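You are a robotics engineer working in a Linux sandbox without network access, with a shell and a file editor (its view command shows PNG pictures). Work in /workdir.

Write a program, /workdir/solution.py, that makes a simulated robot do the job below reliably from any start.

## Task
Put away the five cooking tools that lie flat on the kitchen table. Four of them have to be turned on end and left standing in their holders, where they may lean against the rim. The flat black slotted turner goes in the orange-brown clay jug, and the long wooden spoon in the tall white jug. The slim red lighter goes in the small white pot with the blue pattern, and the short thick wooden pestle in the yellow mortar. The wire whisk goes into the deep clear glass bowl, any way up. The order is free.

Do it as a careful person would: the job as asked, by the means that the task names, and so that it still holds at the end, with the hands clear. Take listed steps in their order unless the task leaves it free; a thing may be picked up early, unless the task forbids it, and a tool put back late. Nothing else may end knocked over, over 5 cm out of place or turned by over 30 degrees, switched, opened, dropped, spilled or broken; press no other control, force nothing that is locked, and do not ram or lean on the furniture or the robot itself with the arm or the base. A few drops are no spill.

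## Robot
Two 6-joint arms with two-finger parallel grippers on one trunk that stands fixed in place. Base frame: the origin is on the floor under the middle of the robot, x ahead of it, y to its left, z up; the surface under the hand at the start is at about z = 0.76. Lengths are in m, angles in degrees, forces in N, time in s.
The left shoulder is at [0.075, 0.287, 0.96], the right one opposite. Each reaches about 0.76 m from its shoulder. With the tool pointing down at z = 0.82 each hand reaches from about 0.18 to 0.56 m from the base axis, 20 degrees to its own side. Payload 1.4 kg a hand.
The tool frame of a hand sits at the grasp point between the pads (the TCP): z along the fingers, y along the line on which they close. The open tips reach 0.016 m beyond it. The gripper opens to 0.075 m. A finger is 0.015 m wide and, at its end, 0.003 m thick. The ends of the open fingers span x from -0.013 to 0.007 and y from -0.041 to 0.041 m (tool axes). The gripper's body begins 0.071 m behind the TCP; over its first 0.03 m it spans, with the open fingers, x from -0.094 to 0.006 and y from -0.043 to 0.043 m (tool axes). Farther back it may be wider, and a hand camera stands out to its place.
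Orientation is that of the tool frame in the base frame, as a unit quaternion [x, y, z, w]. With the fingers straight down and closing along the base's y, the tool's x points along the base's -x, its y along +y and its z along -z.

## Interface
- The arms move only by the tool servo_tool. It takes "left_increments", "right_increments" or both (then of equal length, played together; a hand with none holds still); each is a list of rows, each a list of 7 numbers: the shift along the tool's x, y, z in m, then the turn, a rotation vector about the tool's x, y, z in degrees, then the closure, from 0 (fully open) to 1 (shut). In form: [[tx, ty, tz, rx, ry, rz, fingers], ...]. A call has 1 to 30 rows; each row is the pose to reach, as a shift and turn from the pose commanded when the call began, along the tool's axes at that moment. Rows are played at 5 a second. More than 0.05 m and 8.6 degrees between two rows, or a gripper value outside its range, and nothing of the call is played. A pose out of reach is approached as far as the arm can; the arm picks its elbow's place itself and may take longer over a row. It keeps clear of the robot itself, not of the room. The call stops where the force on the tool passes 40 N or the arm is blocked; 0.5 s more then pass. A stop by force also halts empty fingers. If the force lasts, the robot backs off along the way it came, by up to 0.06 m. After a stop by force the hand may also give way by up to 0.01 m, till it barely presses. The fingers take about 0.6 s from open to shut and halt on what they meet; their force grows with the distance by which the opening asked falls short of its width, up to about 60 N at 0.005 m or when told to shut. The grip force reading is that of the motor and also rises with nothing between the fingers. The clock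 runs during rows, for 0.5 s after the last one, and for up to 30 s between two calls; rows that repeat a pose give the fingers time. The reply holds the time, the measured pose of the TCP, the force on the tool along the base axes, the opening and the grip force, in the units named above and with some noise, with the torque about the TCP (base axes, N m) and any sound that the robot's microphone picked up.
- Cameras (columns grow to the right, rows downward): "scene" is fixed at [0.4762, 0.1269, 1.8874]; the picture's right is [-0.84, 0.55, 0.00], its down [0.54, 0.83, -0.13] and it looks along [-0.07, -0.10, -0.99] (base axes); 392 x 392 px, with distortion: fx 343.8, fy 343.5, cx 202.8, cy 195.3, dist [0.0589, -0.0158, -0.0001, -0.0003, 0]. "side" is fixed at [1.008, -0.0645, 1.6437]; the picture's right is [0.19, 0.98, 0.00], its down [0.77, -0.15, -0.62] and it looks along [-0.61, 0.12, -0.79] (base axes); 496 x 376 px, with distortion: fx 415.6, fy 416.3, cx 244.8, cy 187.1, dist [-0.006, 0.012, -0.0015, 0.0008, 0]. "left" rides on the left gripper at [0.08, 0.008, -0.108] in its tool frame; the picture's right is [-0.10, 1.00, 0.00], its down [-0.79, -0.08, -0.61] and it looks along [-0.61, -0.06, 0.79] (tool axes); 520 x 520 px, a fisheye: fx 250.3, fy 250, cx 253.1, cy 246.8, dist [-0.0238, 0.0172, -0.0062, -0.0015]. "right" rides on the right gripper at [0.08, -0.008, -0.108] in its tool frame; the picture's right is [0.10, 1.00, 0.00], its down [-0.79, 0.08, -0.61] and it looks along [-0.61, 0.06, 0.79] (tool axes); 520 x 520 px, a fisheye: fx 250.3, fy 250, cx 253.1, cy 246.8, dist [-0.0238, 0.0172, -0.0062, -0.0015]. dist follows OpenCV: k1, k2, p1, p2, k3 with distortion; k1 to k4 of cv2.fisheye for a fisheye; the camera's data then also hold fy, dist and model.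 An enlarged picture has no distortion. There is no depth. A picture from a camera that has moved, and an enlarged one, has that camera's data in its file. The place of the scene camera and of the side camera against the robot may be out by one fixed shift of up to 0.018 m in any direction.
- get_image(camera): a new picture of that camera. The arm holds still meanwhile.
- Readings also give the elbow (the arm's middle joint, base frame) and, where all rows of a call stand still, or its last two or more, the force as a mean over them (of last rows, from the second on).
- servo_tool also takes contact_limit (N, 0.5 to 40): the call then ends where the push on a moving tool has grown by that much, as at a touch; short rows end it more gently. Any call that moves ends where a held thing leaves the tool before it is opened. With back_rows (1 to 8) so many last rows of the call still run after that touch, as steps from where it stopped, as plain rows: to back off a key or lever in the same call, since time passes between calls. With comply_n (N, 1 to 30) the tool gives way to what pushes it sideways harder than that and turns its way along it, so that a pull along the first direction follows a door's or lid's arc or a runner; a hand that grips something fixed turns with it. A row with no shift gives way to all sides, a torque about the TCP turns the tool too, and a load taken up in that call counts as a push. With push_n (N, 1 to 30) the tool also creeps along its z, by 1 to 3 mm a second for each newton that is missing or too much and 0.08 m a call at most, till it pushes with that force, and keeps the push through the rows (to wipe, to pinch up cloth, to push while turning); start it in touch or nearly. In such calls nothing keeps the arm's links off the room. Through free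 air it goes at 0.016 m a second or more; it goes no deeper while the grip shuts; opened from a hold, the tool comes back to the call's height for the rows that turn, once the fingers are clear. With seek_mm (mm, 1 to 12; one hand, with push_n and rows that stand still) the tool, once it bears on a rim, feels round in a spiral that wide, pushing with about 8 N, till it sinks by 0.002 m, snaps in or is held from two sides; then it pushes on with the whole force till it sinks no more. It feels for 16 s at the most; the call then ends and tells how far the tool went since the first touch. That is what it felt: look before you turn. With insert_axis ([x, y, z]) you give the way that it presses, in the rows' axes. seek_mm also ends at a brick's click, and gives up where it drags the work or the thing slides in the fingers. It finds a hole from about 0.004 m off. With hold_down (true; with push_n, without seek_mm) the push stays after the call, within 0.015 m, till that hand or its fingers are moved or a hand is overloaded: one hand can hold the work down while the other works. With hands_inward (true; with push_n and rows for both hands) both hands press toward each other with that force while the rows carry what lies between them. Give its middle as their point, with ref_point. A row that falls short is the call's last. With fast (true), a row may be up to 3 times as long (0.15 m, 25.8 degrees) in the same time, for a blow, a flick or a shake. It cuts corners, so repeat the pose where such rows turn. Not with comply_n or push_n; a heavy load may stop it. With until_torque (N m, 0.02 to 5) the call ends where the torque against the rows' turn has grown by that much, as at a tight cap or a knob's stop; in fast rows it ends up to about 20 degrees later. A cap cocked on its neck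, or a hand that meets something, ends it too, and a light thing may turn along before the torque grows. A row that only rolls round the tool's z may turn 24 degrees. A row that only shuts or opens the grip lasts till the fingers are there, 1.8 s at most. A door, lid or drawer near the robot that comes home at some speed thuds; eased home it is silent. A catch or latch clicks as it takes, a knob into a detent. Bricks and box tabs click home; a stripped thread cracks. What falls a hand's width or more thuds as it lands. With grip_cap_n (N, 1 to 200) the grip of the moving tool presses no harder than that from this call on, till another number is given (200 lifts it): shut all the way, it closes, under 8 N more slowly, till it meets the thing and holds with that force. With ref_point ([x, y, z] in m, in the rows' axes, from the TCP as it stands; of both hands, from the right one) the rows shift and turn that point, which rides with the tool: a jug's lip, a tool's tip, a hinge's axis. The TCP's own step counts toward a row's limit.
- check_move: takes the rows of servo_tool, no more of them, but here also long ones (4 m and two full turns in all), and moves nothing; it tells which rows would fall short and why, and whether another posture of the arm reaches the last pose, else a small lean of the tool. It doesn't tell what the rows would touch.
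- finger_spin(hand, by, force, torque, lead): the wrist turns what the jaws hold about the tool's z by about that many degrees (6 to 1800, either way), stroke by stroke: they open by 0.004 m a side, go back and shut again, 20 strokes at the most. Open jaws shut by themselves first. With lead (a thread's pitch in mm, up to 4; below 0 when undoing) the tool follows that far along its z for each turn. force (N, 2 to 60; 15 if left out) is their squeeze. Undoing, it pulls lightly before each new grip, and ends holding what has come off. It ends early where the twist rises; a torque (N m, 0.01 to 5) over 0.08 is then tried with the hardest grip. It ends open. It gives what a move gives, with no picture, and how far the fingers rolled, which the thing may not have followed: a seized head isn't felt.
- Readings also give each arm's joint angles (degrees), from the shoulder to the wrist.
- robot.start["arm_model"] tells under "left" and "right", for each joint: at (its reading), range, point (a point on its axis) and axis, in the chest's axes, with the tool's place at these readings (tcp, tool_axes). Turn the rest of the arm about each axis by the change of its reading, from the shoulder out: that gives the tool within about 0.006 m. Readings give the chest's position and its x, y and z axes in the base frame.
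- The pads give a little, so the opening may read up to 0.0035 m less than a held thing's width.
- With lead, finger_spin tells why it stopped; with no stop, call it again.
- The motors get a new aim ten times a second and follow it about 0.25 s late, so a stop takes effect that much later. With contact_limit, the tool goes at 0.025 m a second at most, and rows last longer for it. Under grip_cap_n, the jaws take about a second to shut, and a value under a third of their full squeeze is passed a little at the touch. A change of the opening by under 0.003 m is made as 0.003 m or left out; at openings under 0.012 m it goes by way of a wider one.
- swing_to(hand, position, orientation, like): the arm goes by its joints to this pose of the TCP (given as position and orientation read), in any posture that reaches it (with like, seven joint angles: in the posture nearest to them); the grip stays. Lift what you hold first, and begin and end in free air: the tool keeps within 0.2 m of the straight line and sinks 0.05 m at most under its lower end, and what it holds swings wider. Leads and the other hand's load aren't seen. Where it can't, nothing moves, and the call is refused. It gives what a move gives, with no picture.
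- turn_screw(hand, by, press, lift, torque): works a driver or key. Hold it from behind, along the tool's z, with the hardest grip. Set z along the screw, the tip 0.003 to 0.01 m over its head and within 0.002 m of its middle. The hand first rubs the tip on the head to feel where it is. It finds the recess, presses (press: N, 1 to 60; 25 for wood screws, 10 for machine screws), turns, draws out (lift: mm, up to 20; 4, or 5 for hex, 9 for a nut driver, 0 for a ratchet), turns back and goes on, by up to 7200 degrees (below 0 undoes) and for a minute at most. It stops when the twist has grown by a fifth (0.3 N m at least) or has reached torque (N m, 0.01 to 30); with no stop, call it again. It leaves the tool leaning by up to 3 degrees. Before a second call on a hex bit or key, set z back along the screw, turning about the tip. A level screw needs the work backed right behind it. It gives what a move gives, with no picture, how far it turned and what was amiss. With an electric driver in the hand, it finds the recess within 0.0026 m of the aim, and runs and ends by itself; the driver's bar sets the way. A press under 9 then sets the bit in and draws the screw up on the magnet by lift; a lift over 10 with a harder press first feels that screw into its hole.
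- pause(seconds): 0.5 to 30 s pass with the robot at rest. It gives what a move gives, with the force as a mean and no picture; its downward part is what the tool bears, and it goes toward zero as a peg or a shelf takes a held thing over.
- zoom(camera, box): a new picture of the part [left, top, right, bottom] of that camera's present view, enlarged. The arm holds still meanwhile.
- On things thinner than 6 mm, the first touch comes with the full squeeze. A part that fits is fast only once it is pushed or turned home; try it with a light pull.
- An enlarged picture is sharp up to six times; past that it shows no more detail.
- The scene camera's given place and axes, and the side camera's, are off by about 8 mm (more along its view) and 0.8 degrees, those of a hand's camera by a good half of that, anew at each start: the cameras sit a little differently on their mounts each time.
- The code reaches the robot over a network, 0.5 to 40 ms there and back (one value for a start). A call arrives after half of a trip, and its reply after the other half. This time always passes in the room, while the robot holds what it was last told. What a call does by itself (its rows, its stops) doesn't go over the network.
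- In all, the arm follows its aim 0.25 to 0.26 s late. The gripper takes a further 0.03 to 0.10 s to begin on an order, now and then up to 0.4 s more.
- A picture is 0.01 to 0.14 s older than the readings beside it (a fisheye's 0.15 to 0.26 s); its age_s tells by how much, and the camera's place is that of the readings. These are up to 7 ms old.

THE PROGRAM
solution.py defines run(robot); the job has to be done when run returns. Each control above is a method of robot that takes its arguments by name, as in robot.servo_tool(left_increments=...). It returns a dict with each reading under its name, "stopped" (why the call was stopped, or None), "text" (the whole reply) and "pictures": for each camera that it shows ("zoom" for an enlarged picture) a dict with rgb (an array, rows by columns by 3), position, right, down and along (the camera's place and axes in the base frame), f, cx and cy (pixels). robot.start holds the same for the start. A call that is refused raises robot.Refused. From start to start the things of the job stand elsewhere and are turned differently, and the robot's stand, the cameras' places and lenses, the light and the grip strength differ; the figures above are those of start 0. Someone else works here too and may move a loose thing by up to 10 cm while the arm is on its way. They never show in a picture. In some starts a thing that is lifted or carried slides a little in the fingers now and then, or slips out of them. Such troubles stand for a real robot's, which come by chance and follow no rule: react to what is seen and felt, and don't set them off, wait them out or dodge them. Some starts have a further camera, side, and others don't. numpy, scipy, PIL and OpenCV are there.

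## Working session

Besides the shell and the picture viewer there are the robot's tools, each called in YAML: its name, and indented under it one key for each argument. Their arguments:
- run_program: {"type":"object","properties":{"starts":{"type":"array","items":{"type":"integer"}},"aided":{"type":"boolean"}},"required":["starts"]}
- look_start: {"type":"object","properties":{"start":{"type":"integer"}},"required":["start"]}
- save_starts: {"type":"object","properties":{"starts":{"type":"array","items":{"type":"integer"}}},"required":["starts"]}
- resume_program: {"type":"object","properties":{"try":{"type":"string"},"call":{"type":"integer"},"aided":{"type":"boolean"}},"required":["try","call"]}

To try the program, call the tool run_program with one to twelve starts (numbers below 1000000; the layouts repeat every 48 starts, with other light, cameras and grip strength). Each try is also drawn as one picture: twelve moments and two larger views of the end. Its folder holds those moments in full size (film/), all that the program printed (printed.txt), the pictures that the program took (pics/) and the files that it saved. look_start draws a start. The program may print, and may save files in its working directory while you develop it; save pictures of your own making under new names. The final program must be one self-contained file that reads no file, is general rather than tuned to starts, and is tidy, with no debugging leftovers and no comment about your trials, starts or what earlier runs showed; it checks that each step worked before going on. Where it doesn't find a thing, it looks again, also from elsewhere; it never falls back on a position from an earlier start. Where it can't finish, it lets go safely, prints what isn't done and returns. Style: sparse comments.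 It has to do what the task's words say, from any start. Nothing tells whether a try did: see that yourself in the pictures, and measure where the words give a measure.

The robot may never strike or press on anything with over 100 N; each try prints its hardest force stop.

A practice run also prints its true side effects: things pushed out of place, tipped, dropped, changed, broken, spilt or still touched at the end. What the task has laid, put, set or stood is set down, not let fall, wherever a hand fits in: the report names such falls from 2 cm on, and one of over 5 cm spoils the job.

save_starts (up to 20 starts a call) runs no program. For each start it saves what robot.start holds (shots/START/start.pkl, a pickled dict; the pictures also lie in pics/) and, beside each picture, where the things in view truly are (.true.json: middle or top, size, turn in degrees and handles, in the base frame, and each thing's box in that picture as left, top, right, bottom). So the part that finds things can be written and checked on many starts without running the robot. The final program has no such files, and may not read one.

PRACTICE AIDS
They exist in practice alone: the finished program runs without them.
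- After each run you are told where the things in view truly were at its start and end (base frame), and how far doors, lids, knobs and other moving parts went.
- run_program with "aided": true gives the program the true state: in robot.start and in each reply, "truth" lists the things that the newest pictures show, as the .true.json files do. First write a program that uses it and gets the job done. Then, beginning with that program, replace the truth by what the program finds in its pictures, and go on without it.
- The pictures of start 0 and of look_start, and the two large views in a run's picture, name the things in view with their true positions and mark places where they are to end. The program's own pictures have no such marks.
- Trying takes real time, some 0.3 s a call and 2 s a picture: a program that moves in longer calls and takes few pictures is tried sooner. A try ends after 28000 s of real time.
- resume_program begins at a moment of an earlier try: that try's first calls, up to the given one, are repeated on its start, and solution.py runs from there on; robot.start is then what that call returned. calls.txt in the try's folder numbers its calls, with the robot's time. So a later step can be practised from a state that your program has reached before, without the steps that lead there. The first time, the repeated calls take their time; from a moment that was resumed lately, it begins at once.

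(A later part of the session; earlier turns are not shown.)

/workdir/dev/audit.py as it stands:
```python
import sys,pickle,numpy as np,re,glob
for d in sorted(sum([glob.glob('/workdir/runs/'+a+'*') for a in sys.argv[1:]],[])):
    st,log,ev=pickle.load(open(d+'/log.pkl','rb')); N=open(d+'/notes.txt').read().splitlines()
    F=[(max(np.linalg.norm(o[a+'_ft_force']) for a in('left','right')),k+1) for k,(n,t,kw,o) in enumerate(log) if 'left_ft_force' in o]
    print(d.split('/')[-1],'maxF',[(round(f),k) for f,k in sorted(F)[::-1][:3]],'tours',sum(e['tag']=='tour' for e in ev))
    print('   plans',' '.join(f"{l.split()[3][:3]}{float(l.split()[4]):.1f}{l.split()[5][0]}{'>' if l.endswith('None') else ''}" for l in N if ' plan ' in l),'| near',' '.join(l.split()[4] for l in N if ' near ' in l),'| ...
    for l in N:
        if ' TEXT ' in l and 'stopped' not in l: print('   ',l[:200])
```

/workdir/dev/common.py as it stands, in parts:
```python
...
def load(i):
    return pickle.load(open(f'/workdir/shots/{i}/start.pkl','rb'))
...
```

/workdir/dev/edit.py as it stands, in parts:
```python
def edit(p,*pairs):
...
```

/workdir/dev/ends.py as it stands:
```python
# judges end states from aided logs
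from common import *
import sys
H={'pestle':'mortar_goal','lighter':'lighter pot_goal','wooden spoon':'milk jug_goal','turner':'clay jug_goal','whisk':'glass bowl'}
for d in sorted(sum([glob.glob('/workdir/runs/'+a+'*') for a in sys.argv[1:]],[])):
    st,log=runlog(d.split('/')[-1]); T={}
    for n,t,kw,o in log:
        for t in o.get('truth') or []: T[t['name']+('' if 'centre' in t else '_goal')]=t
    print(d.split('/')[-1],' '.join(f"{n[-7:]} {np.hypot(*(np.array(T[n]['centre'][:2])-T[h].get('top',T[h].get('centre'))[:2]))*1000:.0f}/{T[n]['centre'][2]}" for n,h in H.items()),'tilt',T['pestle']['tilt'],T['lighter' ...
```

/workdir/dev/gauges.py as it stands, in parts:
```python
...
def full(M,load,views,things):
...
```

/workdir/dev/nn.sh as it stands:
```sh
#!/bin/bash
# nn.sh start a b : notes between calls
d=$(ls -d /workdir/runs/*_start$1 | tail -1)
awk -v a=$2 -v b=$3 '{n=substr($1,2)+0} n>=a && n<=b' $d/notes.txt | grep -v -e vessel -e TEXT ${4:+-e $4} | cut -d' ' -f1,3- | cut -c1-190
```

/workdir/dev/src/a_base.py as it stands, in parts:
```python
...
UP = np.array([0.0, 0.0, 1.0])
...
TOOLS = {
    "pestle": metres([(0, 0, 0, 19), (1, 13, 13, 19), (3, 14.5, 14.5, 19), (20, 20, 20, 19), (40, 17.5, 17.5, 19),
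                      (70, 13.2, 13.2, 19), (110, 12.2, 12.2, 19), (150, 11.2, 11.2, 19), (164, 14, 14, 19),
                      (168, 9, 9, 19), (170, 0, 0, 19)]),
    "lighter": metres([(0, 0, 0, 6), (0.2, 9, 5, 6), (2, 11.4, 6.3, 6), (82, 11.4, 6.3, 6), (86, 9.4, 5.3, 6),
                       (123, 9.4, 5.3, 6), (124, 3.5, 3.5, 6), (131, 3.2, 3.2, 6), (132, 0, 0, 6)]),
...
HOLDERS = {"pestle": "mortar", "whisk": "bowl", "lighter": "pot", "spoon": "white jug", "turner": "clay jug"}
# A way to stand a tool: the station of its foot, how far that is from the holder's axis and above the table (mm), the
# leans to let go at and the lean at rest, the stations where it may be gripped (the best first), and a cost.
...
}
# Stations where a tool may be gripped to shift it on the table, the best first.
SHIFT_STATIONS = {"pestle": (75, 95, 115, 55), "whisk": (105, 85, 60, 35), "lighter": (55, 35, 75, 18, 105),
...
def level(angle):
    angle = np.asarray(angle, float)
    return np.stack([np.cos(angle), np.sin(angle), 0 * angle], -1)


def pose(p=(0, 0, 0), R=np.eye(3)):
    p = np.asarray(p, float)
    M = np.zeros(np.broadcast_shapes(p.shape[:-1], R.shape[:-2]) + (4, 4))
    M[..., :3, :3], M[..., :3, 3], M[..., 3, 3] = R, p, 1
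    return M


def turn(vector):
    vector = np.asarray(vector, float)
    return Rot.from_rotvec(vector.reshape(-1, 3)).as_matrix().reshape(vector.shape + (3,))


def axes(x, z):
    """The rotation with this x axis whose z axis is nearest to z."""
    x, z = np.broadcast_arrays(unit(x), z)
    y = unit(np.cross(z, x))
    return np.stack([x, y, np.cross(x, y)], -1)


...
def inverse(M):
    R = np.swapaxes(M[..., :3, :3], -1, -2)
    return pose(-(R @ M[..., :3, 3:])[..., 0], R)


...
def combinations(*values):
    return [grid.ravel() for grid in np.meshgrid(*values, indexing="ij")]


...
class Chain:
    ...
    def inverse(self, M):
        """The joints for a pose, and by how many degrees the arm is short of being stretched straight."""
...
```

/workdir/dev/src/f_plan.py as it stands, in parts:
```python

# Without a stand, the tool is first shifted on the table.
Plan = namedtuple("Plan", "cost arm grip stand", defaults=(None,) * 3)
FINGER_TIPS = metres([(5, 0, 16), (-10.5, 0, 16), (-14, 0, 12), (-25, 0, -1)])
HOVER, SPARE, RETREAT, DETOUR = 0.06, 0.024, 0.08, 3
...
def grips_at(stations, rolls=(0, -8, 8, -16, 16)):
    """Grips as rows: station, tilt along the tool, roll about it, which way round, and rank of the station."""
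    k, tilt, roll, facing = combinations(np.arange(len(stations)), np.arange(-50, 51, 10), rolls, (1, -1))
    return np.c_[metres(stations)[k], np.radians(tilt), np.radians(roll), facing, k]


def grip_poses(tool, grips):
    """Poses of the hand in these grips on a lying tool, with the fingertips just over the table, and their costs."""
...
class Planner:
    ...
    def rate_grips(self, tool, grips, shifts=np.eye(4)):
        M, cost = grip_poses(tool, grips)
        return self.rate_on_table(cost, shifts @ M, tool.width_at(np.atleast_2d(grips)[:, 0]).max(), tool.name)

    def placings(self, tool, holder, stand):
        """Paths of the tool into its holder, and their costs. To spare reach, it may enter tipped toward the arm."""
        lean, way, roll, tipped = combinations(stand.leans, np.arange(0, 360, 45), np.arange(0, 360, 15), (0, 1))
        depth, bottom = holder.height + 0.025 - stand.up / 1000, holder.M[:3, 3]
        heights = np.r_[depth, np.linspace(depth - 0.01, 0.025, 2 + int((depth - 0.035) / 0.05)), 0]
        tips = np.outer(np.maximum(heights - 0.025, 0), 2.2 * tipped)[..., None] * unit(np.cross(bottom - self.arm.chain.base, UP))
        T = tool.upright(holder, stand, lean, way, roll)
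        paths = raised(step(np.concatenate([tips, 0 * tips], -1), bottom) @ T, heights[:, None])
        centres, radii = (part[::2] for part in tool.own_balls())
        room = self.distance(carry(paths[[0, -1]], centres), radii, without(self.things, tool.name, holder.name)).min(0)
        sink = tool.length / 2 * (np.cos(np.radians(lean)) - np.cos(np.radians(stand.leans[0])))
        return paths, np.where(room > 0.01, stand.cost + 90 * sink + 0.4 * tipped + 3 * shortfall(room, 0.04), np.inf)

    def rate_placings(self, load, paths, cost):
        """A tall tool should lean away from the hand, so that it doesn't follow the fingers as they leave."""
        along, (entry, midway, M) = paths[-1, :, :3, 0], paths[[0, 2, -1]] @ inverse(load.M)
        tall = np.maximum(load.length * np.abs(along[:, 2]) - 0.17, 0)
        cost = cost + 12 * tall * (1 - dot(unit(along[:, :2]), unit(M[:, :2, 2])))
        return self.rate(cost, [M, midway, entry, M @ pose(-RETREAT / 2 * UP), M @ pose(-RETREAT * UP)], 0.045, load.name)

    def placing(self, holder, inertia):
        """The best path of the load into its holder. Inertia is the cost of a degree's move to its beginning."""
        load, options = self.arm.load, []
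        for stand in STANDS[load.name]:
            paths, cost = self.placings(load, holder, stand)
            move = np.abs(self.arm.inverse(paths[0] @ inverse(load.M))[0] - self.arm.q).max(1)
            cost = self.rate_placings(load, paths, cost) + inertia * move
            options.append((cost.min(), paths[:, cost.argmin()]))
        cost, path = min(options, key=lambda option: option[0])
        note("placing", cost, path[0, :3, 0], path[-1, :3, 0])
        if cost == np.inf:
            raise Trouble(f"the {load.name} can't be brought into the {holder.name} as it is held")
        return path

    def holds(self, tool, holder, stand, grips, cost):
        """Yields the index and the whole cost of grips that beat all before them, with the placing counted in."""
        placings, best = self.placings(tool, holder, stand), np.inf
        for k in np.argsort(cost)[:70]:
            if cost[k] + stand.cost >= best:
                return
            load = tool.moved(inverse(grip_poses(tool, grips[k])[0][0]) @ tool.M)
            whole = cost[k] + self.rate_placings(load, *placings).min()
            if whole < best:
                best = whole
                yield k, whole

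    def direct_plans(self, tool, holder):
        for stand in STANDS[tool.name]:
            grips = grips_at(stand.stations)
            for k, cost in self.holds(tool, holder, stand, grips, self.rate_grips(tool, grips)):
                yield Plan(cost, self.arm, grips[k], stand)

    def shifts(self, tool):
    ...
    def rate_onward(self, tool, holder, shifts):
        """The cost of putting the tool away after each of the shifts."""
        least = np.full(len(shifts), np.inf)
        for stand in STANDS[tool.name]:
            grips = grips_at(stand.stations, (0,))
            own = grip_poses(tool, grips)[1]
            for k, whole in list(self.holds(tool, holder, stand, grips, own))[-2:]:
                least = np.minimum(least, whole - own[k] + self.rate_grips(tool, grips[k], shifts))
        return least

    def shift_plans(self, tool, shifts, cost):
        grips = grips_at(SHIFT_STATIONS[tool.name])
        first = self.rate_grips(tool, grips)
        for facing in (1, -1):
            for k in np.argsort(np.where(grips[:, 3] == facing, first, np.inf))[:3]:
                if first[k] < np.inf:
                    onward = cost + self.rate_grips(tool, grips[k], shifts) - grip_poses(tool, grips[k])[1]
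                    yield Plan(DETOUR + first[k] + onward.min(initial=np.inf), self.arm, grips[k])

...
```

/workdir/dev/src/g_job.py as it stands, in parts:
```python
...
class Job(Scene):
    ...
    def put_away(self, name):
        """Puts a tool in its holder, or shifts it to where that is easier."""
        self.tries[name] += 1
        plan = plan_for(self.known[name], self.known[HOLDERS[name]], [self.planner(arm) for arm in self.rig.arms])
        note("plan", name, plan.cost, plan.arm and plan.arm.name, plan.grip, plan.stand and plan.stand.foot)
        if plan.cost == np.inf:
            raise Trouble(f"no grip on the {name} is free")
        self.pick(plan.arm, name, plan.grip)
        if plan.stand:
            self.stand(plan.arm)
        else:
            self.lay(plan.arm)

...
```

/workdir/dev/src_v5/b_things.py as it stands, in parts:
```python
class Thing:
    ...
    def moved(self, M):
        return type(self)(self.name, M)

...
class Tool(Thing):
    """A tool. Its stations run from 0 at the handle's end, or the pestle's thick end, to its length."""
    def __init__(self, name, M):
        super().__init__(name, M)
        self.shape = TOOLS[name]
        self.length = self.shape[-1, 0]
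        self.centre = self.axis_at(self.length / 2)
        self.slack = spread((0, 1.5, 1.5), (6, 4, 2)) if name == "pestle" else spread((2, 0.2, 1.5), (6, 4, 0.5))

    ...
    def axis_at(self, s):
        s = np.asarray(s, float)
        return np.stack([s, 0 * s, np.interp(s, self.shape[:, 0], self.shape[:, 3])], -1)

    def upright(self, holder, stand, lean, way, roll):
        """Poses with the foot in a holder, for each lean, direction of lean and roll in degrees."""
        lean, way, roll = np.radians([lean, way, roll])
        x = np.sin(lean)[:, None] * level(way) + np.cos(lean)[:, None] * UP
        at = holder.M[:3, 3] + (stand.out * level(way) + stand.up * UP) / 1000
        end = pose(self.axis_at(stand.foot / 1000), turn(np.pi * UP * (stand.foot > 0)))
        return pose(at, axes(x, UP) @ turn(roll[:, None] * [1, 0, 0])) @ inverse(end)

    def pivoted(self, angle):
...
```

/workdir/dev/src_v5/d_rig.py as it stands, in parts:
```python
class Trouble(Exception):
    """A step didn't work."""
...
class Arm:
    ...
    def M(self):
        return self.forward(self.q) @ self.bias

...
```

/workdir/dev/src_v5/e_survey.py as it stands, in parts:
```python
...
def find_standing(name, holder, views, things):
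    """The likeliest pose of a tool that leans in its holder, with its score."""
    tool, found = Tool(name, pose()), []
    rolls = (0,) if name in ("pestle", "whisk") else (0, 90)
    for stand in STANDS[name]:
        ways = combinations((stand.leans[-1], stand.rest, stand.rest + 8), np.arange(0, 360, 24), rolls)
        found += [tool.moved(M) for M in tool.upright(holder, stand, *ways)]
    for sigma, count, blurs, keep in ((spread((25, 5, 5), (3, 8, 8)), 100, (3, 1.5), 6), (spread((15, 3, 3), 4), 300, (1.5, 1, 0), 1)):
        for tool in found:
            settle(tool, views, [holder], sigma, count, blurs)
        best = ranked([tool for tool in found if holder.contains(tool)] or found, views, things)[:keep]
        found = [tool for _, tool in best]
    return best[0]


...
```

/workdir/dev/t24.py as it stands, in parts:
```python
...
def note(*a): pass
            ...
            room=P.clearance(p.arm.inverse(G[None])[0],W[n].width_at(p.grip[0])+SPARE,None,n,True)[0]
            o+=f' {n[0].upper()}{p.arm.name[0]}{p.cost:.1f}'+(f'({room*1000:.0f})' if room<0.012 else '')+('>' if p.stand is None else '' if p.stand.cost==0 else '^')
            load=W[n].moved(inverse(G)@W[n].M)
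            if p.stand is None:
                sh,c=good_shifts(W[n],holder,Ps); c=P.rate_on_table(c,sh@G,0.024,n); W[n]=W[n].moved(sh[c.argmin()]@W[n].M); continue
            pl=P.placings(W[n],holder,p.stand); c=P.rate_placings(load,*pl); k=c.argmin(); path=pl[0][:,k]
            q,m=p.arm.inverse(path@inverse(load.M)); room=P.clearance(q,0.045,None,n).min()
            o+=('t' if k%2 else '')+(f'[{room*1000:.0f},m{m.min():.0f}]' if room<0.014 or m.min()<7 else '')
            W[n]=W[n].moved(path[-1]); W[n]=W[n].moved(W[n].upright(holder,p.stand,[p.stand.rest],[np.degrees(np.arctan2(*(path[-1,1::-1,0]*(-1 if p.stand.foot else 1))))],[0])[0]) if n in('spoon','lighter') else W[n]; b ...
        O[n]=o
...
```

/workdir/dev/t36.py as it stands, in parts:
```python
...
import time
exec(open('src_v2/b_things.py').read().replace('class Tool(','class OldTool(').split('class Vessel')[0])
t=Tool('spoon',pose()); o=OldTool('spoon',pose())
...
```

```bash
cd /workdir/dev; export OMP_NUM_THREADS=1; python3 - <<'E'
from edit import edit
edit('a_base.py',
(("# A way to stand a tool:","# Stations where a tool may be gripped to shift it"),
'''# How a tool stands on its first station: how far that is from the holder's axis and above the table (mm), the leans
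# to let go at, the lean at rest, and the stations where it may be gripped, the best first.
Stand = namedtuple("Stand", "out up leans rest stations")
STANDS = {
    "pestle": Stand(4, 18, (22, 8), 29, (130, 115, 145)),
    "whisk": Stand(-64, 35, (68, 61, 55), 71, (108, 90)),
    "lighter": Stand(-5, 7, (11,), 22, (112, 118)),
    "spoon": Stand(-8, 6, (9,), 17, (185, 172, 198)),
    "turner": Stand(-8, 7, (12,), 21, (195, 205)),
}
'''))
edit('b_things.py',
("        self.shape = TOOLS[name]\n","        self.shape, self.stand = TOOLS[name], STANDS[name]\n"),
("    def upright(self, holder, stand, lean, way, roll):","    def upright(self, holder, lean, way, roll):"),
("""        at = holder.M[:3, 3] + (stand.out * level(way) + stand.up * UP) / 1000
        end = pose(self.axis_at(stand.foot / 1000), turn(np.pi * UP * (stand.foot > 0)))
        return pose(at, axes(x, UP) @ turn(roll[:, None] * [1, 0, 0])) @ inverse(end)
""","""        at = holder.M[:3, 3] + (self.stand.out * level(way) + self.stand.up * UP) / 1000
        return pose(at, axes(x, UP) @ turn(roll[:, None] * [1, 0, 0])) @ pose(-self.axis_at(0))
"""))
edit('e_survey.py',
("""    tool, found = Tool(name, pose()), []
    rolls = (0,) if name in ("pestle", "whisk") else (0, 90)
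    for stand in STANDS[name]:
        ways = combinations((stand.leans[-1], stand.rest, stand.rest + 8), np.arange(0, 360, 24), rolls)
        found += [tool.moved(M) for M in tool.upright(holder, stand, *ways)]
""","""    stand, rolls = STANDS[name], (0,) if name in ("pestle", "whisk") else (0, 90)
    ways = combinations((stand.leans[-1], stand.rest, stand.rest + 8), np.arange(0, 360, 24), rolls)
    found = [Tool(name, M) for M in Tool(name, pose()).upright(holder, *ways)]
"""))
edit('f_plan.py',
("""# Without a stand, the tool is first shifted on the table.
Plan = namedtuple("Plan", "cost arm grip stand", defaults=(None,) * 3)
""","""# A plan that isn't direct first shifts the tool on the table.
Plan = namedtuple("Plan", "cost arm grip direct", defaults=(None,) * 3)
"""),
("    def placings(self, tool, holder, stand):","    def placings(self, tool, holder):"),
("        lean, way, roll, tipped = combinations(stand.leans,","        stand = tool.stand\n        lean, way, roll, tipped = combinations(stand.leans,"),
("tool.upright(holder, stand, lean, way, roll)","tool.upright(holder, lean, way, roll)"),
("stand.cost + 90 * sink","90 * sink"),
(("        load, options = self.arm.load, []","    def holds("),
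'''        load = self.arm.load
        paths, cost = self.placings(load, holder)
        move = np.abs(self.arm.inverse(paths[0] @ inverse(load.M))[0] - self.arm.q).max(1)
        cost = self.rate_placings(load, paths, cost) + inertia * move
        note("placing", cost.min(), paths[0, cost.argmin(), :3, 0], paths[-1, cost.argmin(), :3, 0])
        if cost.min() == np.inf:
            raise Trouble(f"the {load.name} can't be brought into the {holder.name} as it is held")
        return paths[:, cost.argmin()]

'''),
("    def holds(self, tool, holder, stand, grips, cost):","    def holds(self, tool, holder, grips, cost):"),
("self.placings(tool, holder, stand), np.inf","self.placings(tool, holder), np.inf"),
("            if cost[k] + stand.cost >= best:","            if cost[k] >= best:"),
("""        for stand in STANDS[tool.name]:
            grips = grips_at(stand.stations)
            for k, cost in self.holds(tool, holder, stand, grips, self.rate_grips(tool, grips)):
                yield Plan(cost, self.arm, grips[k], stand)
""","""        grips = grips_at(tool.stand.stations)
        for k, cost in self.holds(tool, holder, grips, self.rate_grips(tool, grips)):
            yield Plan(cost, self.arm, grips[k], True)
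"""),
("""        least = np.full(len(shifts), np.inf)
        for stand in STANDS[tool.name]:
            grips = grips_at(stand.stations, (0,))
            own = grip_poses(tool, grips)[1]
            for k, whole in list(self.holds(tool, holder, stand, grips, own))[-2:]:
                least = np.minimum(least, whole - own[k] + self.rate_grips(tool, grips[k], shifts))
""","""        least, grips = np.full(len(shifts), np.inf), grips_at(tool.stand.stations, (0,))
        own = grip_poses(tool, grips)[1]
        for k, whole in list(self.holds(tool, holder, grips, own))[-2:]:
            least = np.minimum(least, whole - own[k] + self.rate_grips(tool, grips[k], shifts))
"""),
("onward.min(initial=np.inf), self.arm, grips[k])","onward.min(initial=np.inf), self.arm, grips[k], False)"))
edit('g_job.py',
("plan.grip, plan.stand and plan.stand.foot)","plan.grip, 0 if plan.direct else None)"),
("        if plan.stand:\n","        if plan.direct:\n"))
E
grep -n "stand\b\|STANDS" src/*.py | grep -v '"""' | cut -c1-170
sed -i "s/('>' if p.stand is None else '' if p.stand.cost==0 else '^')/('' if p.direct else '>')/; s/if p.stand is None:/if not p.direct:/; s/P.placings(W\[n\],holder,p.stand)/P.placings(W[n],holder)/; s/upright(holder,p.stand,\[p.stand.rest\]/upright(holder,[W[n].stand.rest]/; s/\*(-1 if p.stand.foot else 1)//" t24.py
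(python3 t24.py 0 pwlst > /tmp/a0.txt &  python3 t24.py 1 pwlst > /tmp/a1.txt; wait); sort -n /tmp/a0.txt /tmp/a1.txt; python3 build.py
```

```text
src/a_base.py:62:STANDS = {
src/b_things.py:28:        self.shape, self.stand = TOOLS[name], STANDS[name]
src/b_things.py:53:        at = holder.M[:3, 3] + (self.stand.out * level(way) + self.stand.up * UP) / 1000
src/e_survey.py:43:    stand, rolls = STANDS[name], (0,) if name in ("pestle", "whisk") else (0, 90)
src/e_survey.py:44:    ways = combinations((stand.leans[-1], stand.rest, stand.rest + 8), np.arange(0, 360, 24), rolls)
src/f_plan.py:85:        stand = tool.stand
src/f_plan.py:86:        lean, way, roll, tipped = combinations(stand.leans, np.arange(0, 360, 45), np.arange(0, 360, 15), (0, 1))
src/f_plan.py:87:        depth, bottom = holder.height + 0.025 - stand.up / 1000, holder.M[:3, 3]
src/f_plan.py:94:        sink = tool.length / 2 * (np.cos(np.radians(lean)) - np.cos(np.radians(stand.leans[0])))
src/f_plan.py:128:        grips = grips_at(tool.stand.stations)
src/f_plan.py:145:        least, grips = np.full(len(shifts), np.inf), grips_at(tool.stand.stations, (0,))
src/g_job.py:287:    def stand(self, arm):
src/g_job.py:317:            self.stand(plan.arm)
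 0  Ll5.8> Ll0.8 Pr3.4t Sr0.0 Tl0.0 Wl0.1
 1  Ll15.8(10)> Ll1.0 Pr5.0> Pr0.1 Sr0.5t Tl0.7t Wl1.0
 2  Ll7.7> Ll0.8 Pr2.8 Sr0.2 Tl0.1 Wl0.1
 3  Lr7.8(6) Pr1.3 Sr0.1 Tl0.2 Wl0.7
 4  Ll4.8> Ll0.8 Pr3.1 Sr0.1 Tl0.1 Wl0.1
 5  Ll8.9> Ll0.8 Pr2.7 Sr0.2 Tl0.2 Wl0.1
 6  Lr7.8(11)> Ll0.8 Pr4.7> Pr0.1 Sr0.6 Tl0.2 Wl0.1
 7  Ll8.8> Ll0.8 Pr3.2 Sr0.9t Tl0.3 Wl2.6
 8  Ll11.1> Ll1.2 Pr2.7 Sr0.3 Tl0.4 Wl0.4
 9  Lr12.3(7) Pr4.8(11) Sr0.1 Tl0.9[10,m10] Wl1.0
10  Ll8.3> Ll0.8 Pr2.7[10,m13] Sr0.5t Tl0.5t Wl0.9t
11  Ll8.5> Ll0.8 Pr3.0 Sr0.5t Tl0.5 Wl1.2
12  Ll17.2(6)> Ll1.7 Pr2.9 Sr2.4t Tl0.4t Wl2.2
13  Lr5.2 Pr3.0 Sr0.8 Tl0.4 Wl2.0t
14  Ll8.9> Ll0.8 Pr3.1t Sr0.5t Tl0.3 Wl0.2
15  Ll5.0> Ll0.8 Pr2.6 Sr0.2 Tl0.0 Wl0.1
16  Ll8.9> Ll0.8 Pr2.7 Sr0.9t Tl0.2 Wl1.6t
17  Lr10.8(10) Pr2.6 Sr0.2 Tl0.0 Wl1.4
18  Ll9.7> Ll0.9 Pr3.9t Sr0.7t Tl0.7t[10,m18] Wl1.0
19  Ll10.6> Ll0.9 Pr2.4 Sr0.1 Tl0.1 Wl0.4
20  Ll8.5> Ll0.8 Pr4.8> Pr0.1 Sr0.2 Tl0.5 Wl2.8t
21  Ll6.3> Ll0.8 Pr3.2 Sr0.1 Tl0.2 Wl0.2
22  Ll10.4> Ll0.8 Pr3.1t Sr0.1 Tl0.5t Wl0.2
23  Ll10.1> Ll0.8 Pr3.6t[36,m7] Sr0.4 Tl0.1 Wl0.7
24  Ll10.7> Ll0.8 Pr2.8 Sr0.1 Tl0.0 Wl0.1
25  Ll5.4> Ll0.9 Pr2.6 Sr0.0 Tl0.3 Wl0.2
26  Ll9.3> Ll0.8 Pr3.2t Sr0.2 Tl0.2 Wl0.4
27  Ll5.1> Ll0.8 Pr3.1 Sr0.2 Tl0.0 Wl0.8
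28  Ll14.8> Ll2.0 Pr2.9 Sr0.5t Tl0.6t Wl0.1
29  Ll6.6> Ll0.8 Pr2.6 Sr0.1 Tl0.2 Wl0.1
30  Ll7.0> Ll0.8 Pr2.7 Sr0.5t Tl0.2 Wl1.1
31  Ll8.9> Ll0.8 Pr2.8 Sr0.2 Tl0.2 Wl0.5
32  Ll9.4> Ll1.0 Pr2.7 Sr0.7t Tl0.1 Wl1.0
33  Ll10.4> Ll0.8 Pr2.6 Sr0.3 Tl0.5[11,m13] Wl0.4
34  Lr8.4(10)[10,m14] Pr2.8 Sr0.0 Tl0.5 Wl0.1
35  Ll7.3> Ll0.8[14,m27] Pr3.3 Sr0.5t Tl0.2 Wl1.5
36  Ll5.0> Ll0.8 Pr2.6 Sr0.1 Tl0.2[12,m18] Wl0.4
37  Lr9.7> Lr1.1 Pr2.7 Sr0.1 Tl0.2 Wl0.9
38  Ll9.7> Ll0.8 Pr3.1t Sr0.5t Tl0.5 Wl0.3
39  Ll10.2> Ll0.8 Pr4.9> Pr0.1 Sr0.1 Tl0.4[14,m16] Wl2.1
40  Lr13.6(6)t[12,m14] Pr2.7 Sr1.8t Tl0.4t Wl3.1t
41  Ll5.7> Ll0.8 Pr0.6 Sr0.0 Tl0.1 Wl0.0
42  Ll14.1> Ll0.8 Pr4.2t Sr0.3 Tl0.2 Wl3.2t
43  Lr9.0(6)[13,m42] Pr2.7 Sr0.8t Tl0.2 Wl1.0
44  Ll7.7(10)> Ll0.8 Pr2.9 Sr0.6t Tl0.0 Wl0.2
45  Lr5.3 Pr5.5t[41,m6] Sr1.7 Tl0.5t Wl0.9
46  Ll9.1> Ll1.1 Pr3.6t Sr0.5t Tl0.6 Wl0.9
47  Ll9.2> Ll0.9 Pr3.1 Sr0.1 Tl0.2 Wl2.8t
1747 lines
```

run_program:
  starts: [526,529,539,556,540,537,568,573]
  aided: true

```text
start 526: the program ran to its end; ended at 679 s after 498 calls; force stops 0; side effects: none; picture: runs/023_start526/film.png
truly, at the start (base frame, m): pestle middle [0.416, -0.302, 0.783], turned -84.0 degrees; mortar top [0.721, -0.273, 0.774], turned -6.0 degrees; turner middle [0.414, 0.218, 0.77], turned 89.0 degrees; clay jug top [0.669, 0.063, 0.765], turned 1.0 degrees; wooden spoon middle [0.403, -0.18, 0.77], turned -91.0 degrees; lighter middle [0.545, 0.017, 0.766], turned 0.0 degrees; lighter pot top [0.49, -0.168, 0.765], turned 61.0 degrees; whisk middle [0.504, 0.305, 0.787], turned -87.0 degrees; glass bowl middle [0.65, 0.27, 0.796], turned -90.0 degrees; blue and white pot middle [0.49, -0.168, 0.808], turned 61.0 degrees; clay jug middle [0.669, 0.079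, 0.843], turned 1.0 degrees
truly, at the end (base frame, m): pestle middle [0.678, -0.293, 0.854], turned 51.0 degrees; mortar top [0.721, -0.273, 0.774], turned -6.0 degrees; turner middle [0.716, 0.062, 0.908], turned -6.0 degrees; wooden spoon middle [0.685, -0.116, 0.91], turned -82.0 degrees; milk jug top [0.677, -0.086, 0.765], turned 178.0 degrees; lighter middle [0.492, -0.188, 0.829], turned -6.0 degrees; lighter pot top [0.49, -0.168, 0.765], turned 61.0 degrees; whisk middle [0.662, 0.344, 0.844], turned 78.0 degrees; glass bowl middle [0.65, 0.27, 0.796], turned -90.0 degrees
#144 Trying again: the left arm stopped: stopped in row 4 (left hand): the held thing left the tool; the commanded pose is now the measured one
#190 Trying again: the whisk isn't under the fingers

start 529: the program ran to its end; ended at 593 s after 466 calls; force stops 0; side effects: none; picture: runs/023_start529/film.png
truly, at the start (base frame, m): pestle middle [0.466, -0.302, 0.783], turned -84.0 degrees; mortar top [0.738, -0.263, 0.774], turned 12.0 degrees; turner middle [0.43, 0.174, 0.77], turned 95.0 degrees; clay jug top [0.717, 0.108, 0.765], turned 6.0 degrees; wooden spoon middle [0.453, -0.18, 0.77], turned -91.0 degrees; milk jug top [0.698, -0.067, 0.765], turned -37.0 degrees; lighter middle [0.595, 0.017, 0.766], turned 0.0 degrees; lighter pot top [0.545, -0.118, 0.765], turned -103.0 degrees; whisk middle [0.539, 0.266, 0.787], turned 90.0 degrees; glass bowl middle [0.688, 0.385, 0.796], turned 8.0 degrees; blue and white pot middle [0.545, -0.118, 0.808], turned -103.0 degrees
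truly, at the end (base frame, m): pestle middle [0.746, -0.298, 0.845], turned 84.0 degrees; mortar top [0.738, -0.263, 0.774], turned 12.0 degrees; turner middle [0.763, 0.11, 0.908], turned 0.0 degrees; clay jug top [0.717, 0.108, 0.765], turned 6.0 degrees; wooden spoon middle [0.725, -0.067, 0.903], turned -5.0 degrees; milk jug top [0.698, -0.067, 0.765], turned -37.0 degrees; lighter middle [0.563, -0.124, 0.829], turned 87.0 degrees; whisk middle [0.695, 0.459, 0.847], turned 90.0 degrees; glass bowl middle [0.688, 0.385, 0.796], turned 8.0 degrees
#229 Trying again: the lighter has been moved

start 539: the program ran to its end; ended at 552 s after 422 calls; force stops 0; side effects: none; picture: runs/023_start539/film.png
truly, at the start (base frame, m): pestle middle [0.416, -0.252, 0.783], turned -84.0 degrees; mortar top [0.659, -0.219, 0.774], turned 98.0 degrees; turner middle [0.38, 0.23, 0.77], turned -90.0 degrees; clay jug top [0.66, 0.14, 0.765], turned -90.0 degrees; wooden spoon middle [0.403, -0.13, 0.77], turned -91.0 degrees; milk jug top [0.646, -0.013, 0.765], turned 19.0 degrees; lighter middle [0.545, 0.067, 0.766], turned 0.0 degrees; lighter pot top [0.482, -0.07, 0.765], turned -97.0 degrees; whisk middle [0.478, 0.321, 0.787], turned 96.0 degrees; glass bowl middle [0.703, 0.385, 0.796], turned 178.0 degrees; blue and white pot middle [0.482, -0.07, 0.808], turned -97.0 degrees; clay jug middle [0.676, 0.14, 0.843], turned -90.0 degrees; mug middle [0.62, -0.492, 0.806], turned -130.0 degrees; water glass middle [0.64, -0.35, 0.808], turned -90.0 degrees; milk jug middle [0.658, -0.009, 0.835], turned 19.0 degrees
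truly, at the end (base frame, m): pestle middle [0.613, -0.23, 0.856], turned -171.0 degrees; mortar top [0.659, -0.219, 0.774], turned 98.0 degrees; turner middle [0.705, 0.136, 0.908], turned -4.0 degrees; clay jug top [0.66, 0.14, 0.765], turned -90.0 degrees; wooden spoon middle [0.662, 0.009, 0.903], turned 49.0 degrees; milk jug top [0.646, -0.013, 0.765], turned 19.0 degrees; lighter middle [0.487, -0.078, 0.823], turned -173.0 degrees; whisk middle [0.735, 0.456, 0.842], turned 81.0 degrees; glass bowl middle [0.703, 0.385, 0.796], turned 178.0 degrees
#192 Trying again: the lighter isn't under the fingers

start 556: the program ran to its end; ended at 855 s after 593 calls; force stops 0; side effects: none; picture: runs/023_start556/film.png
truly, at the start (base frame, m): pestle middle [0.466, -0.302, 0.783], turned -84.0 degrees; mortar top [0.664, -0.25, 0.774], turned 106.0 degrees; turner middle [0.428, 0.233, 0.77], turned -92.0 degrees; clay jug top [0.728, 0.098, 0.765], turned 8.0 degrees; wooden spoon middle [0.453, -0.18, 0.77], turned -91.0 degrees; lighter middle [0.595, 0.017, 0.766], turned 0.0 degrees; lighter pot top [0.58, -0.09, 0.765], turned -90.0 degrees; whisk middle [0.514, 0.236, 0.787], turned 90.0 degrees; glass bowl middle [0.665, 0.369, 0.796], turned 0.0 degrees; blue and white pot middle [0.58, -0.09, 0.808], turned -90.0 degrees
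truly, at the end (base frame, m): pestle middle [0.629, -0.26, 0.845], turned 157.0 degrees; mortar top [0.664, -0.25, 0.774], turned 106.0 degrees; turner middle [0.773, 0.093, 0.908], turned -4.0 degrees; clay jug top [0.728, 0.098, 0.765], turned 8.0 degrees; wooden spoon middle [0.718, -0.097, 0.911], turned -5.0 degrees; lighter middle [0.582, -0.102, 0.824], turned 155.0 degrees; lighter pot top [0.58, -0.09, 0.765], turned -90.0 degrees; whisk middle [0.669, 0.443, 0.846], turned 86.0 degrees; glass bowl middle [0.665, 0.369, 0.796], turned 0.0 degrees
#203 Trying again: the left arm stopped: stopped in row 5 (left hand): the held thing left the tool; the commanded pose is now the measured one
#257 Trying again: the left arm stopped: stopped in row 13 (left hand): the held thing left the tool; the commanded pose is now the measured one

start 540: the program ran to its end; ended at 425 s after 352 calls; force stops 0; side effects: none; picture: runs/023_start540/film.png
truly, at the start (base frame, m): pestle middle [0.466, -0.302, 0.783], turned -84.0 degrees; mortar top [0.646, -0.26, 0.774], turned -88.0 degrees; turner middle [0.43, 0.18, 0.77], turned -90.0 degrees; clay jug top [0.71, 0.09, 0.765], turned -90.0 degrees; wooden spoon middle [0.453, -0.18, 0.77], turned -91.0 degrees; milk jug top [0.751, -0.11, 0.765], turned 32.0 degrees; lighter middle [0.595, 0.017, 0.766], turned 0.0 degrees; lighter pot top [0.592, -0.112, 0.765], turned -75.0 degrees; whisk middle [0.54, 0.125, 0.787], turned 91.0 degrees; glass bowl middle [0.7, 0.27, 0.796], turned -90.0 degrees; blue and white pot middle [0.592, -0.112, 0.808], turned -75.0 degrees
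truly, at the end (base frame, m): pestle middle [0.622, -0.219, 0.855], turned -173.0 degrees; mortar top [0.646, -0.26, 0.774], turned -88.0 degrees; turner middle [0.755, 0.083, 0.908], turned -8.0 degrees; wooden spoon middle [0.758, -0.141, 0.911], turned -83.0 degrees; milk jug top [0.751, -0.11, 0.765], turned 32.0 degrees; lighter middle [0.651, -0.039, 0.766], turned 0.0 degrees; lighter pot top [0.592, -0.112, 0.765], turned -75.0 degrees; whisk middle [0.718, 0.344, 0.843], turned 88.0 degrees; glass bowl middle [0.7, 0.27, 0.796], turned -90.0 degrees
#170 Trying again: the lighter isn't under the fingers
#201 Trying again: no grip on the lighter is free
#209 Trying again: no grip on the lighter is free
#320 Trying again: no grip on the lighter is free
#328 Trying again: no grip on the lighter is free
#336 Trying again: no grip on the lighter is free
#344 Trying again: no grip on the lighter is free
#352 The lighter is NOT seen in the pot.

start 537: the program ran to its end; ended at 503 s after 381 calls; force stops 0; side effects: none; picture: runs/023_start537/film.png
truly, at the start (base frame, m): pestle middle [0.579, -0.184, 0.783], turned 9.0 degrees; mortar top [0.701, -0.249, 0.774], turned -83.0 degrees; turner middle [0.43, 0.18, 0.77], turned -90.0 degrees; clay jug top [0.685, 0.082, 0.765], turned -2.0 degrees; wooden spoon middle [0.458, -0.21, 0.77], turned 5.0 degrees; milk jug top [0.7, -0.056, 0.765], turned -18.0 degrees; lighter middle [0.595, 0.017, 0.766], turned 0.0 degrees; lighter pot top [0.494, -0.055, 0.765], turned 151.0 degrees; whisk middle [0.53, 0.25, 0.787], turned -90.0 degrees; glass bowl middle [0.691, 0.369, 0.796], turned 105.0 degrees; blue and white pot middle [0.494, -0.055, 0.808], turned 151.0 degrees
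truly, at the end (base frame, m): pestle middle [0.714, -0.294, 0.857], turned 77.0 degrees; mortar top [0.701, -0.249, 0.774], turned -83.0 degrees; turner middle [0.72, 0.112, 0.908], turned 47.0 degrees; wooden spoon middle [0.718, -0.037, 0.903], turned 50.0 degrees; milk jug top [0.7, -0.056, 0.765], turned -18.0 degrees; lighter middle [0.511, -0.069, 0.83], turned 43.0 degrees; lighter pot top [0.494, -0.055, 0.765], turned 151.0 degrees; whisk middle [0.73, 0.306, 0.846], turned -50.0 degrees; glass bowl middle [0.68, 0.361, 0.796], turned 97.0 degrees

start 568: the program ran to its end; ended at 453 s after 338 calls; force stops 0; side effects: none; picture: runs/023_start568/film.png
truly, at the start (base frame, m): pestle middle [0.466, -0.352, 0.783], turned -84.0 degrees; mortar top [0.67, -0.321, 0.774], turned -85.0 degrees; turner middle [0.43, 0.13, 0.77], turned -90.0 degrees; clay jug top [0.681, 0.015, 0.765], turned -92.0 degrees; wooden spoon middle [0.453, -0.23, 0.77], turned -91.0 degrees; milk jug top [0.778, -0.176, 0.765], turned -174.0 degrees; lighter middle [0.595, -0.033, 0.766], turned 0.0 degrees; lighter pot top [0.534, -0.193, 0.765], turned 0.0 degrees; whisk middle [0.531, 0.149, 0.787], turned -90.0 degrees; glass bowl middle [0.738, 0.321, 0.796], turned -11.0 degrees
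truly, at the end (base frame, m): pestle middle [0.651, -0.279, 0.855], turned -168.0 degrees; mortar top [0.67, -0.321, 0.774], turned -85.0 degrees; turner middle [0.709, -0.022, 0.908], turned -46.0 degrees; clay jug top [0.681, 0.015, 0.765], turned -92.0 degrees; wooden spoon middle [0.755, -0.192, 0.903], turned -153.0 degrees; milk jug top [0.778, -0.176, 0.765], turned -174.0 degrees; lighter middle [0.55, -0.207, 0.83], turned 41.0 degrees; lighter pot top [0.534, -0.193, 0.765], turned 0.0 degrees; whisk middle [0.774, 0.392, 0.84], turned 78.0 degrees; glass bowl middle [0.738, 0.321, 0.796], turned -11.0 degrees

start 573: the program ran to its end; ended at 700 s after 495 calls; force stops 0; side effects: none; picture: runs/023_start573/film.png
truly, at the start (base frame, m): pestle middle [0.416, -0.352, 0.783], turned -84.0 degrees; mortar top [0.732, -0.318, 0.774], turned 88.0 degrees; turner middle [0.354, 0.155, 0.77], turned -98.0 degrees; clay jug top [0.681, 0.056, 0.765], turned 101.0 degrees; wooden spoon middle [0.403, -0.23, 0.77], turned -91.0 degrees; milk jug top [0.646, -0.152, 0.765], turned 6.0 degrees; lighter middle [0.545, -0.033, 0.766], turned 0.0 degrees; lighter pot top [0.489, -0.254, 0.765], turned 160.0 degrees; whisk middle [0.469, 0.172, 0.787], turned 94.0 degrees; glass bowl middle [0.647, 0.294, 0.796], turned -81.0 degrees; blue and white pot middle [0.489, -0.254, 0.808], turned 160.0 degrees
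truly, at the end (base frame, m): pestle middle [0.699, -0.285, 0.856], turned 161.0 degrees; mortar top [0.732, -0.318, 0.774], turned 88.0 degrees; turner middle [0.709, 0.031, 0.912], turned -43.0 degrees; clay jug top [0.681, 0.056, 0.765], turned 101.0 degrees; wooden spoon middle [0.673, -0.149, 0.903], turned 2.0 degrees; milk jug top [0.646, -0.152, 0.765], turned 6.0 degrees; lighter middle [0.505, -0.265, 0.829], turned 52.0 degrees; lighter pot top [0.489, -0.254, 0.765], turned 160.0 degrees; whisk middle [0.663, 0.365, 0.845], turned 84.0 degrees; glass bowl middle [0.641, 0.293, 0.796], turned -89.0 degrees
#303 Trying again: the left arm stopped: stopped in row 15 (left hand): the held thing left the tool; the commanded pose is now the measured one
```

```bash
cd /workdir/dev; python3 ends.py 023_; python3 audit.py 023_
```

```text
023_start526 pestle 47/0.854 lighter 20/0.829 n spoon 31/0.91 turner 47/0.908 whisk 75/0.844 tilt 34 20
023_start529 pestle 36/0.845 lighter 19/0.829 n spoon 27/0.903 turner 46/0.908 whisk 74/0.847 tilt 47 19
023_start537 pestle 47/0.857 lighter 22/0.83 n spoon 26/0.903 turner 46/0.908 whisk 74/0.846 tilt 29 18
023_start539 pestle 47/0.856 lighter 9/0.823 n spoon 27/0.903 turner 45/0.908 whisk 78/0.842 tilt 33 148
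023_start540 pestle 48/0.855 lighter 94/0.766 n spoon 32/0.911 turner 46/0.908 whisk 76/0.843 tilt 32 90
023_start556 pestle 36/0.845 lighter 12/0.824 n spoon 30/0.911 turner 45/0.908 whisk 74/0.846 tilt 47 149
023_start568 pestle 46/0.855 lighter 21/0.83 n spoon 28/0.903 turner 46/0.908 whisk 80/0.84 tilt 33 19
023_start573 pestle 47/0.856 lighter 19/0.829 n spoon 27/0.903 turner 38/0.912 whisk 75/0.845 tilt 31 22
023_start526 maxF [(15, 469), (15, 258), (13, 76)] tours 3
   plans pes3.2r whi0.7l whi1.0l whi1.2l lig8.7l> lig0.8l spo0.6r tur0.4l | near 0.319 0.156 0.385 0.435 0.383 0.494 | left 0.226 0.460 0.404 0.328 0.201 | nudge #472:14.580
023_start529 maxF [(15, 272), (15, 196), (15, 441)] tours 2
   plans pes4.8r> pes0.1r whi1.5l lig18.3l> lig25.6l> lig1.9l spo0.4r tur0.7l | near 0.369 0.512 0.461 0.513 | left 0.257 0.376 0.290 0.284 0.194 | nudge 
023_start537 maxF [(14, 188), (12, 60), (12, 356)] tours 1
   plans pes3.0r whi1.7l lig29.1l> lig1.3l spo0.5r tur1.1l | near 0.302 0.532 0.463 0.528 | left 0.400 0.271 0.260 0.271 0.259 | nudge #134:15.232
023_start539 maxF [(16, 388), (15, 153), (13, 182)] tours 2
   plans pes3.2r whi1.2l lig10.1l> lig10.7l> lig1.7l spo0.5r tur0.6l | near 0.366 -0.091 0.544 0.372 0.471 | left 0.267 0.346 0.326 0.309 0.273 | nudge 
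023_start540 maxF [(16, 243), (16, 139), (14, 81)] tours 1
   plans pes2.9r whi2.7l lig21.4l> liginfN> liginfN> spo2.0r tur0.5l liginfN> liginfN> liginfN> liginfN> | near 0.326 -0.042 0.460 | left 0.218 0.335 0.329 0.268 | nudge 
023_start556 maxF [(17, 412), (15, 159), (15, 239)] tours 7
   plans pes2.7r whi0.1l lig13.5l> lig16.8l> spo0.5r tur0.6l lig1.1l | near 0.341 0.515 0.497 0.420 0.177 | left 0.434 0.388 0.379 0.223 0.341 | nudge 
    #257 c135 TEXT heard: thud
023_start568 maxF [(17, 260), (16, 313), (14, 259)] tours 1
   plans pes2.4r whi2.3l lig13.4r spo2.0r tur0.4l | near 0.380 0.434 0.505 | left 0.210 0.400 0.449 0.288 0.203 | nudge 
023_start573 maxF [(14, 88), (11, 448), (11, 75)] tours 4
   plans pes5.0r whi1.1l lig6.1r spo1.5r tur0.5l tur4.9l> tur0.5l | near 0.368 0.518 0.442 0.433 0.448 | left 0.195 0.365 0.328 0.394 0.098 | nudge 
```

```bash
cd /workdir/dev; ./nn.sh 540 150 215 route | grep -v -e descend -e bias; echo; ./nn.sh 539 180 290 route | grep -v -e descend -e bias; cat ev.py | head -40
```

```text
#158 review morta=0.462 clay =0.481 white=0.528 pot=0.519 bowl=0.400 turne=0.641 light=0.504 spoon=0.370 pestl=0.392 whisk=0.328
#158 standing 0.402 [whisk mid [0.714 0.346 0.839] x [0.153 0.887 0.436] err [-4  2 -4] true yaw 88.0 tilt 70]
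#158 search whisk (0.563) ([whisk mid [0.714 0.346 0.839] x [0.153 0.887 0.436] err [-4  2 -4] true yaw 88.0 tilt 70])
#158 plan lighter 21.378 left [ 0.035  0.524  0.279 -1.     1.   ] None
#164 track lighter 0.383 (0.438 0.285 0.249) [lighter mid [0.596 0.014 0.767] x [-0.008 -1.     0.002] err [ 1 -3  1] true yaw 0.0 tilt 90]
#168 near lighter -0.042
#170 Trying again: the lighter isn't under the fingers
#179 review morta=0.466 clay =0.505 white=0.524 pot=0.518 bowl=0.395 turne=0.639 light=-0.076 spoon=0.370 pestl=0.379 whisk=0.405
#201 search lighter (0.645 0.501 0.470 0.438 0.412 0.388) ([lighter mid [ 0.651 -0.042  0.766] x [-0.005 -1.     0.002] err [ 0 -3  0] true yaw 0.0 tilt 90])
#201 plan lighter inf None None None
#201 Trying again: no grip on the lighter is free
#209 review morta=0.459 clay =0.508 white=0.523 pot=0.518 bowl=0.405 turne=0.641 light=0.553 spoon=0.370 pestl=0.386 whisk=0.403
#209 plan lighter inf None None None
#209 Trying again: no grip on the lighter is free

#180 review morta=0.475 clay =0.428 white=0.458 pot=0.440 bowl=0.341 turne=0.495 light=0.537 spoon=0.394 pestl=0.553 whisk=0.338
#180 standing 0.325 [whisk mid [0.721 0.471 0.821] x [0.193 0.915 0.354] err [-14  15 -21] true yaw 81.0 tilt 86]
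#180 search whisk (0.227 0.455) ([whisk mid [0.396 0.181 0.78 ] x [ 0.074 -0.997  0.006] err [-339 -275  -62] true yaw 81.0 tilt 86])
#180 plan lighter 10.068 left [ 0.055  0.349  0.14  -1.     0.   ] None
#186 track lighter 0.565 (0.556 0.443 0.281) [lighter mid [0.543 0.071 0.765] x [ 0.012 -1.    -0.003] err [-2  4 -1] true yaw 0.0 tilt 90]
#190 near lighter -0.091
#192 Trying again: the lighter isn't under the fingers
#201 review morta=0.474 clay =0.439 white=0.463 pot=0.440 bowl=0.304 turne=0.494 light=-0.072 spoon=0.390 pestl=0.552 whisk=0.322
#223 search lighter (0.561 0.450 0.312) ([lighter mid [0.577 0.154 0.766] x [ 0.021 -1.     0.001] err [-3  4  0] true yaw 1.0 tilt 90])
#223 plan lighter 10.717 left [0.018 0.175 0.14  1.    3.   ] None
#229 track lighter 0.416 (0.408 0.277 0.208) [lighter mid [0.577 0.153 0.765] x [ 0.021 -1.     0.001] err [-3  3 -1] true yaw 1.0 tilt 90]
#233 near lighter 0.544
#236 shut 0.023 0.022
#241 gauge (0.427 0.337) [ 1.819  1.04   0.324  0.866 -1.693  2.167] [lighter mid [0.568 0.153 0.807] x [ 0.024 -1.    -0.018] err [-2  3  1] true yaw 1.0 tilt 90]
#241 lay 180 1.445
#247 gauge (0.564 0.429) [ 7.2  0.2 -0.3  0.2 -0.7 -1.7] [lighter mid [0.446 0.323 0.829] x [-0.003  1.    -0.009] err [-5  4 -1] true yaw 179.0 tilt 89]
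#259 track lighter 0.292 (0.403 0.370 0.142) [lighter mid [0.44  0.332 0.766] x [0.02 1.   0.  ] err [-8  3  0] true yaw 178.0 tilt 90]
#268 review morta=0.474 clay =0.428 white=0.462 pot=0.440 bowl=0.299 turne=0.498 spoon=0.388 pestl=0.552 whisk=0.322 light=0.524
#268 plan lighter 1.727 left [ 0.118  0.     0.    -1.     1.   ] 0
#274 track lighter 0.478 (0.472 0.456 0.219) [lighter mid [0.443 0.324 0.766] x [-0.061 -0.998  0.002] err [-5 -5  0] true yaw 178.0 tilt 90]
#278 near lighter 0.372
#281 shut 0.019 0.021
#286 gauge (0.387 0.230) [ 8.4 -0.5 -0.1 -0.7 -2.4 -0.2] [lighter mid [0.438 0.325 0.815] x [-0.066 -0.998  0.003] err [-6 -6  1] true yaw 177.0 tilt 90]
#286 placing 0.711 [-0.    -0.191  0.982] [-0.    -0.191  0.982]
from dv import *
import pickle
def note(*a): pass
import dv; dv.note=note
def events(run,prefix=''):
    return [e for e in pickle.load(open(f'/workdir/runs/{run}/log.pkl','rb'))[2] if e['tag'].startswith(prefix)]
def mk(n,M): return (Tool if n in TOOLS else Vessel)(n,M.copy())
def build(e,only=None):
    V=[]
    for d in e['views'][:only]:
        v=View(d['picture'],(lambda M: lambda view: M@step(view.error.x))(d['M']),[],spread(0,0),d['screens'],[mk(*l) for l in d['loads']])
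        v.valid=packed(np.unpackbits(d["valid"])[:v.valid.size].reshape(v.valid.shape)); v.hand=d['arm']; V.append(v)
    tb=Table.__new__(Table); tb.__dict__.update(e['table'])
    if tb.room.dtype!=np.int16: tb.room=packed(tb.room)
    return V,[mk(n,M) for n,M in e['known'].items()],tb
def picture(v,things,extra=(),size=520,tag='',gamma=1):
    k=size/v.log.shape[0]; im=cv2.resize(rgb(v),None,fx=k,fy=k,interpolation=cv2.INTER_CUBIC)
    im=(255*(im/255.)**gamma).astype(np.uint8)
    for t in list(things)+list(extra):
        draw(v,Sight(v,t,things).points,im,k,(0,255,0) if t in things else [(0,255,255),(255,0,255),(255,255,0)][list(extra).index(t)%3])
    im=im[:,max(0,(im.shape[1]-size)//2):][:,:size].copy(); cv2.putText(im,tag,(5,18),0,0.55,(255,255,255),2)
    return im
if __name__=='__main__':
    import sys
    E=events(sys.argv[1]); ims=[]
    for a in sys.argv[2:]:
        k,_,sel=a.partition(':'); e=[e for e in E if e['k']==int(k)][-1]; V,T,tb=build(e)
        ims+=[picture(v,T,v.loads,tag=f"{k} {e['tag']}") for j,v in enumerate(V) if not sel or '%x'%j in sel]
    save('c.png',grid(ims,min(len(ims),3 if len(ims) in(5,6,9) else 4 if len(ims)>4 else 2 if len(ims)==4 else 3)))
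```

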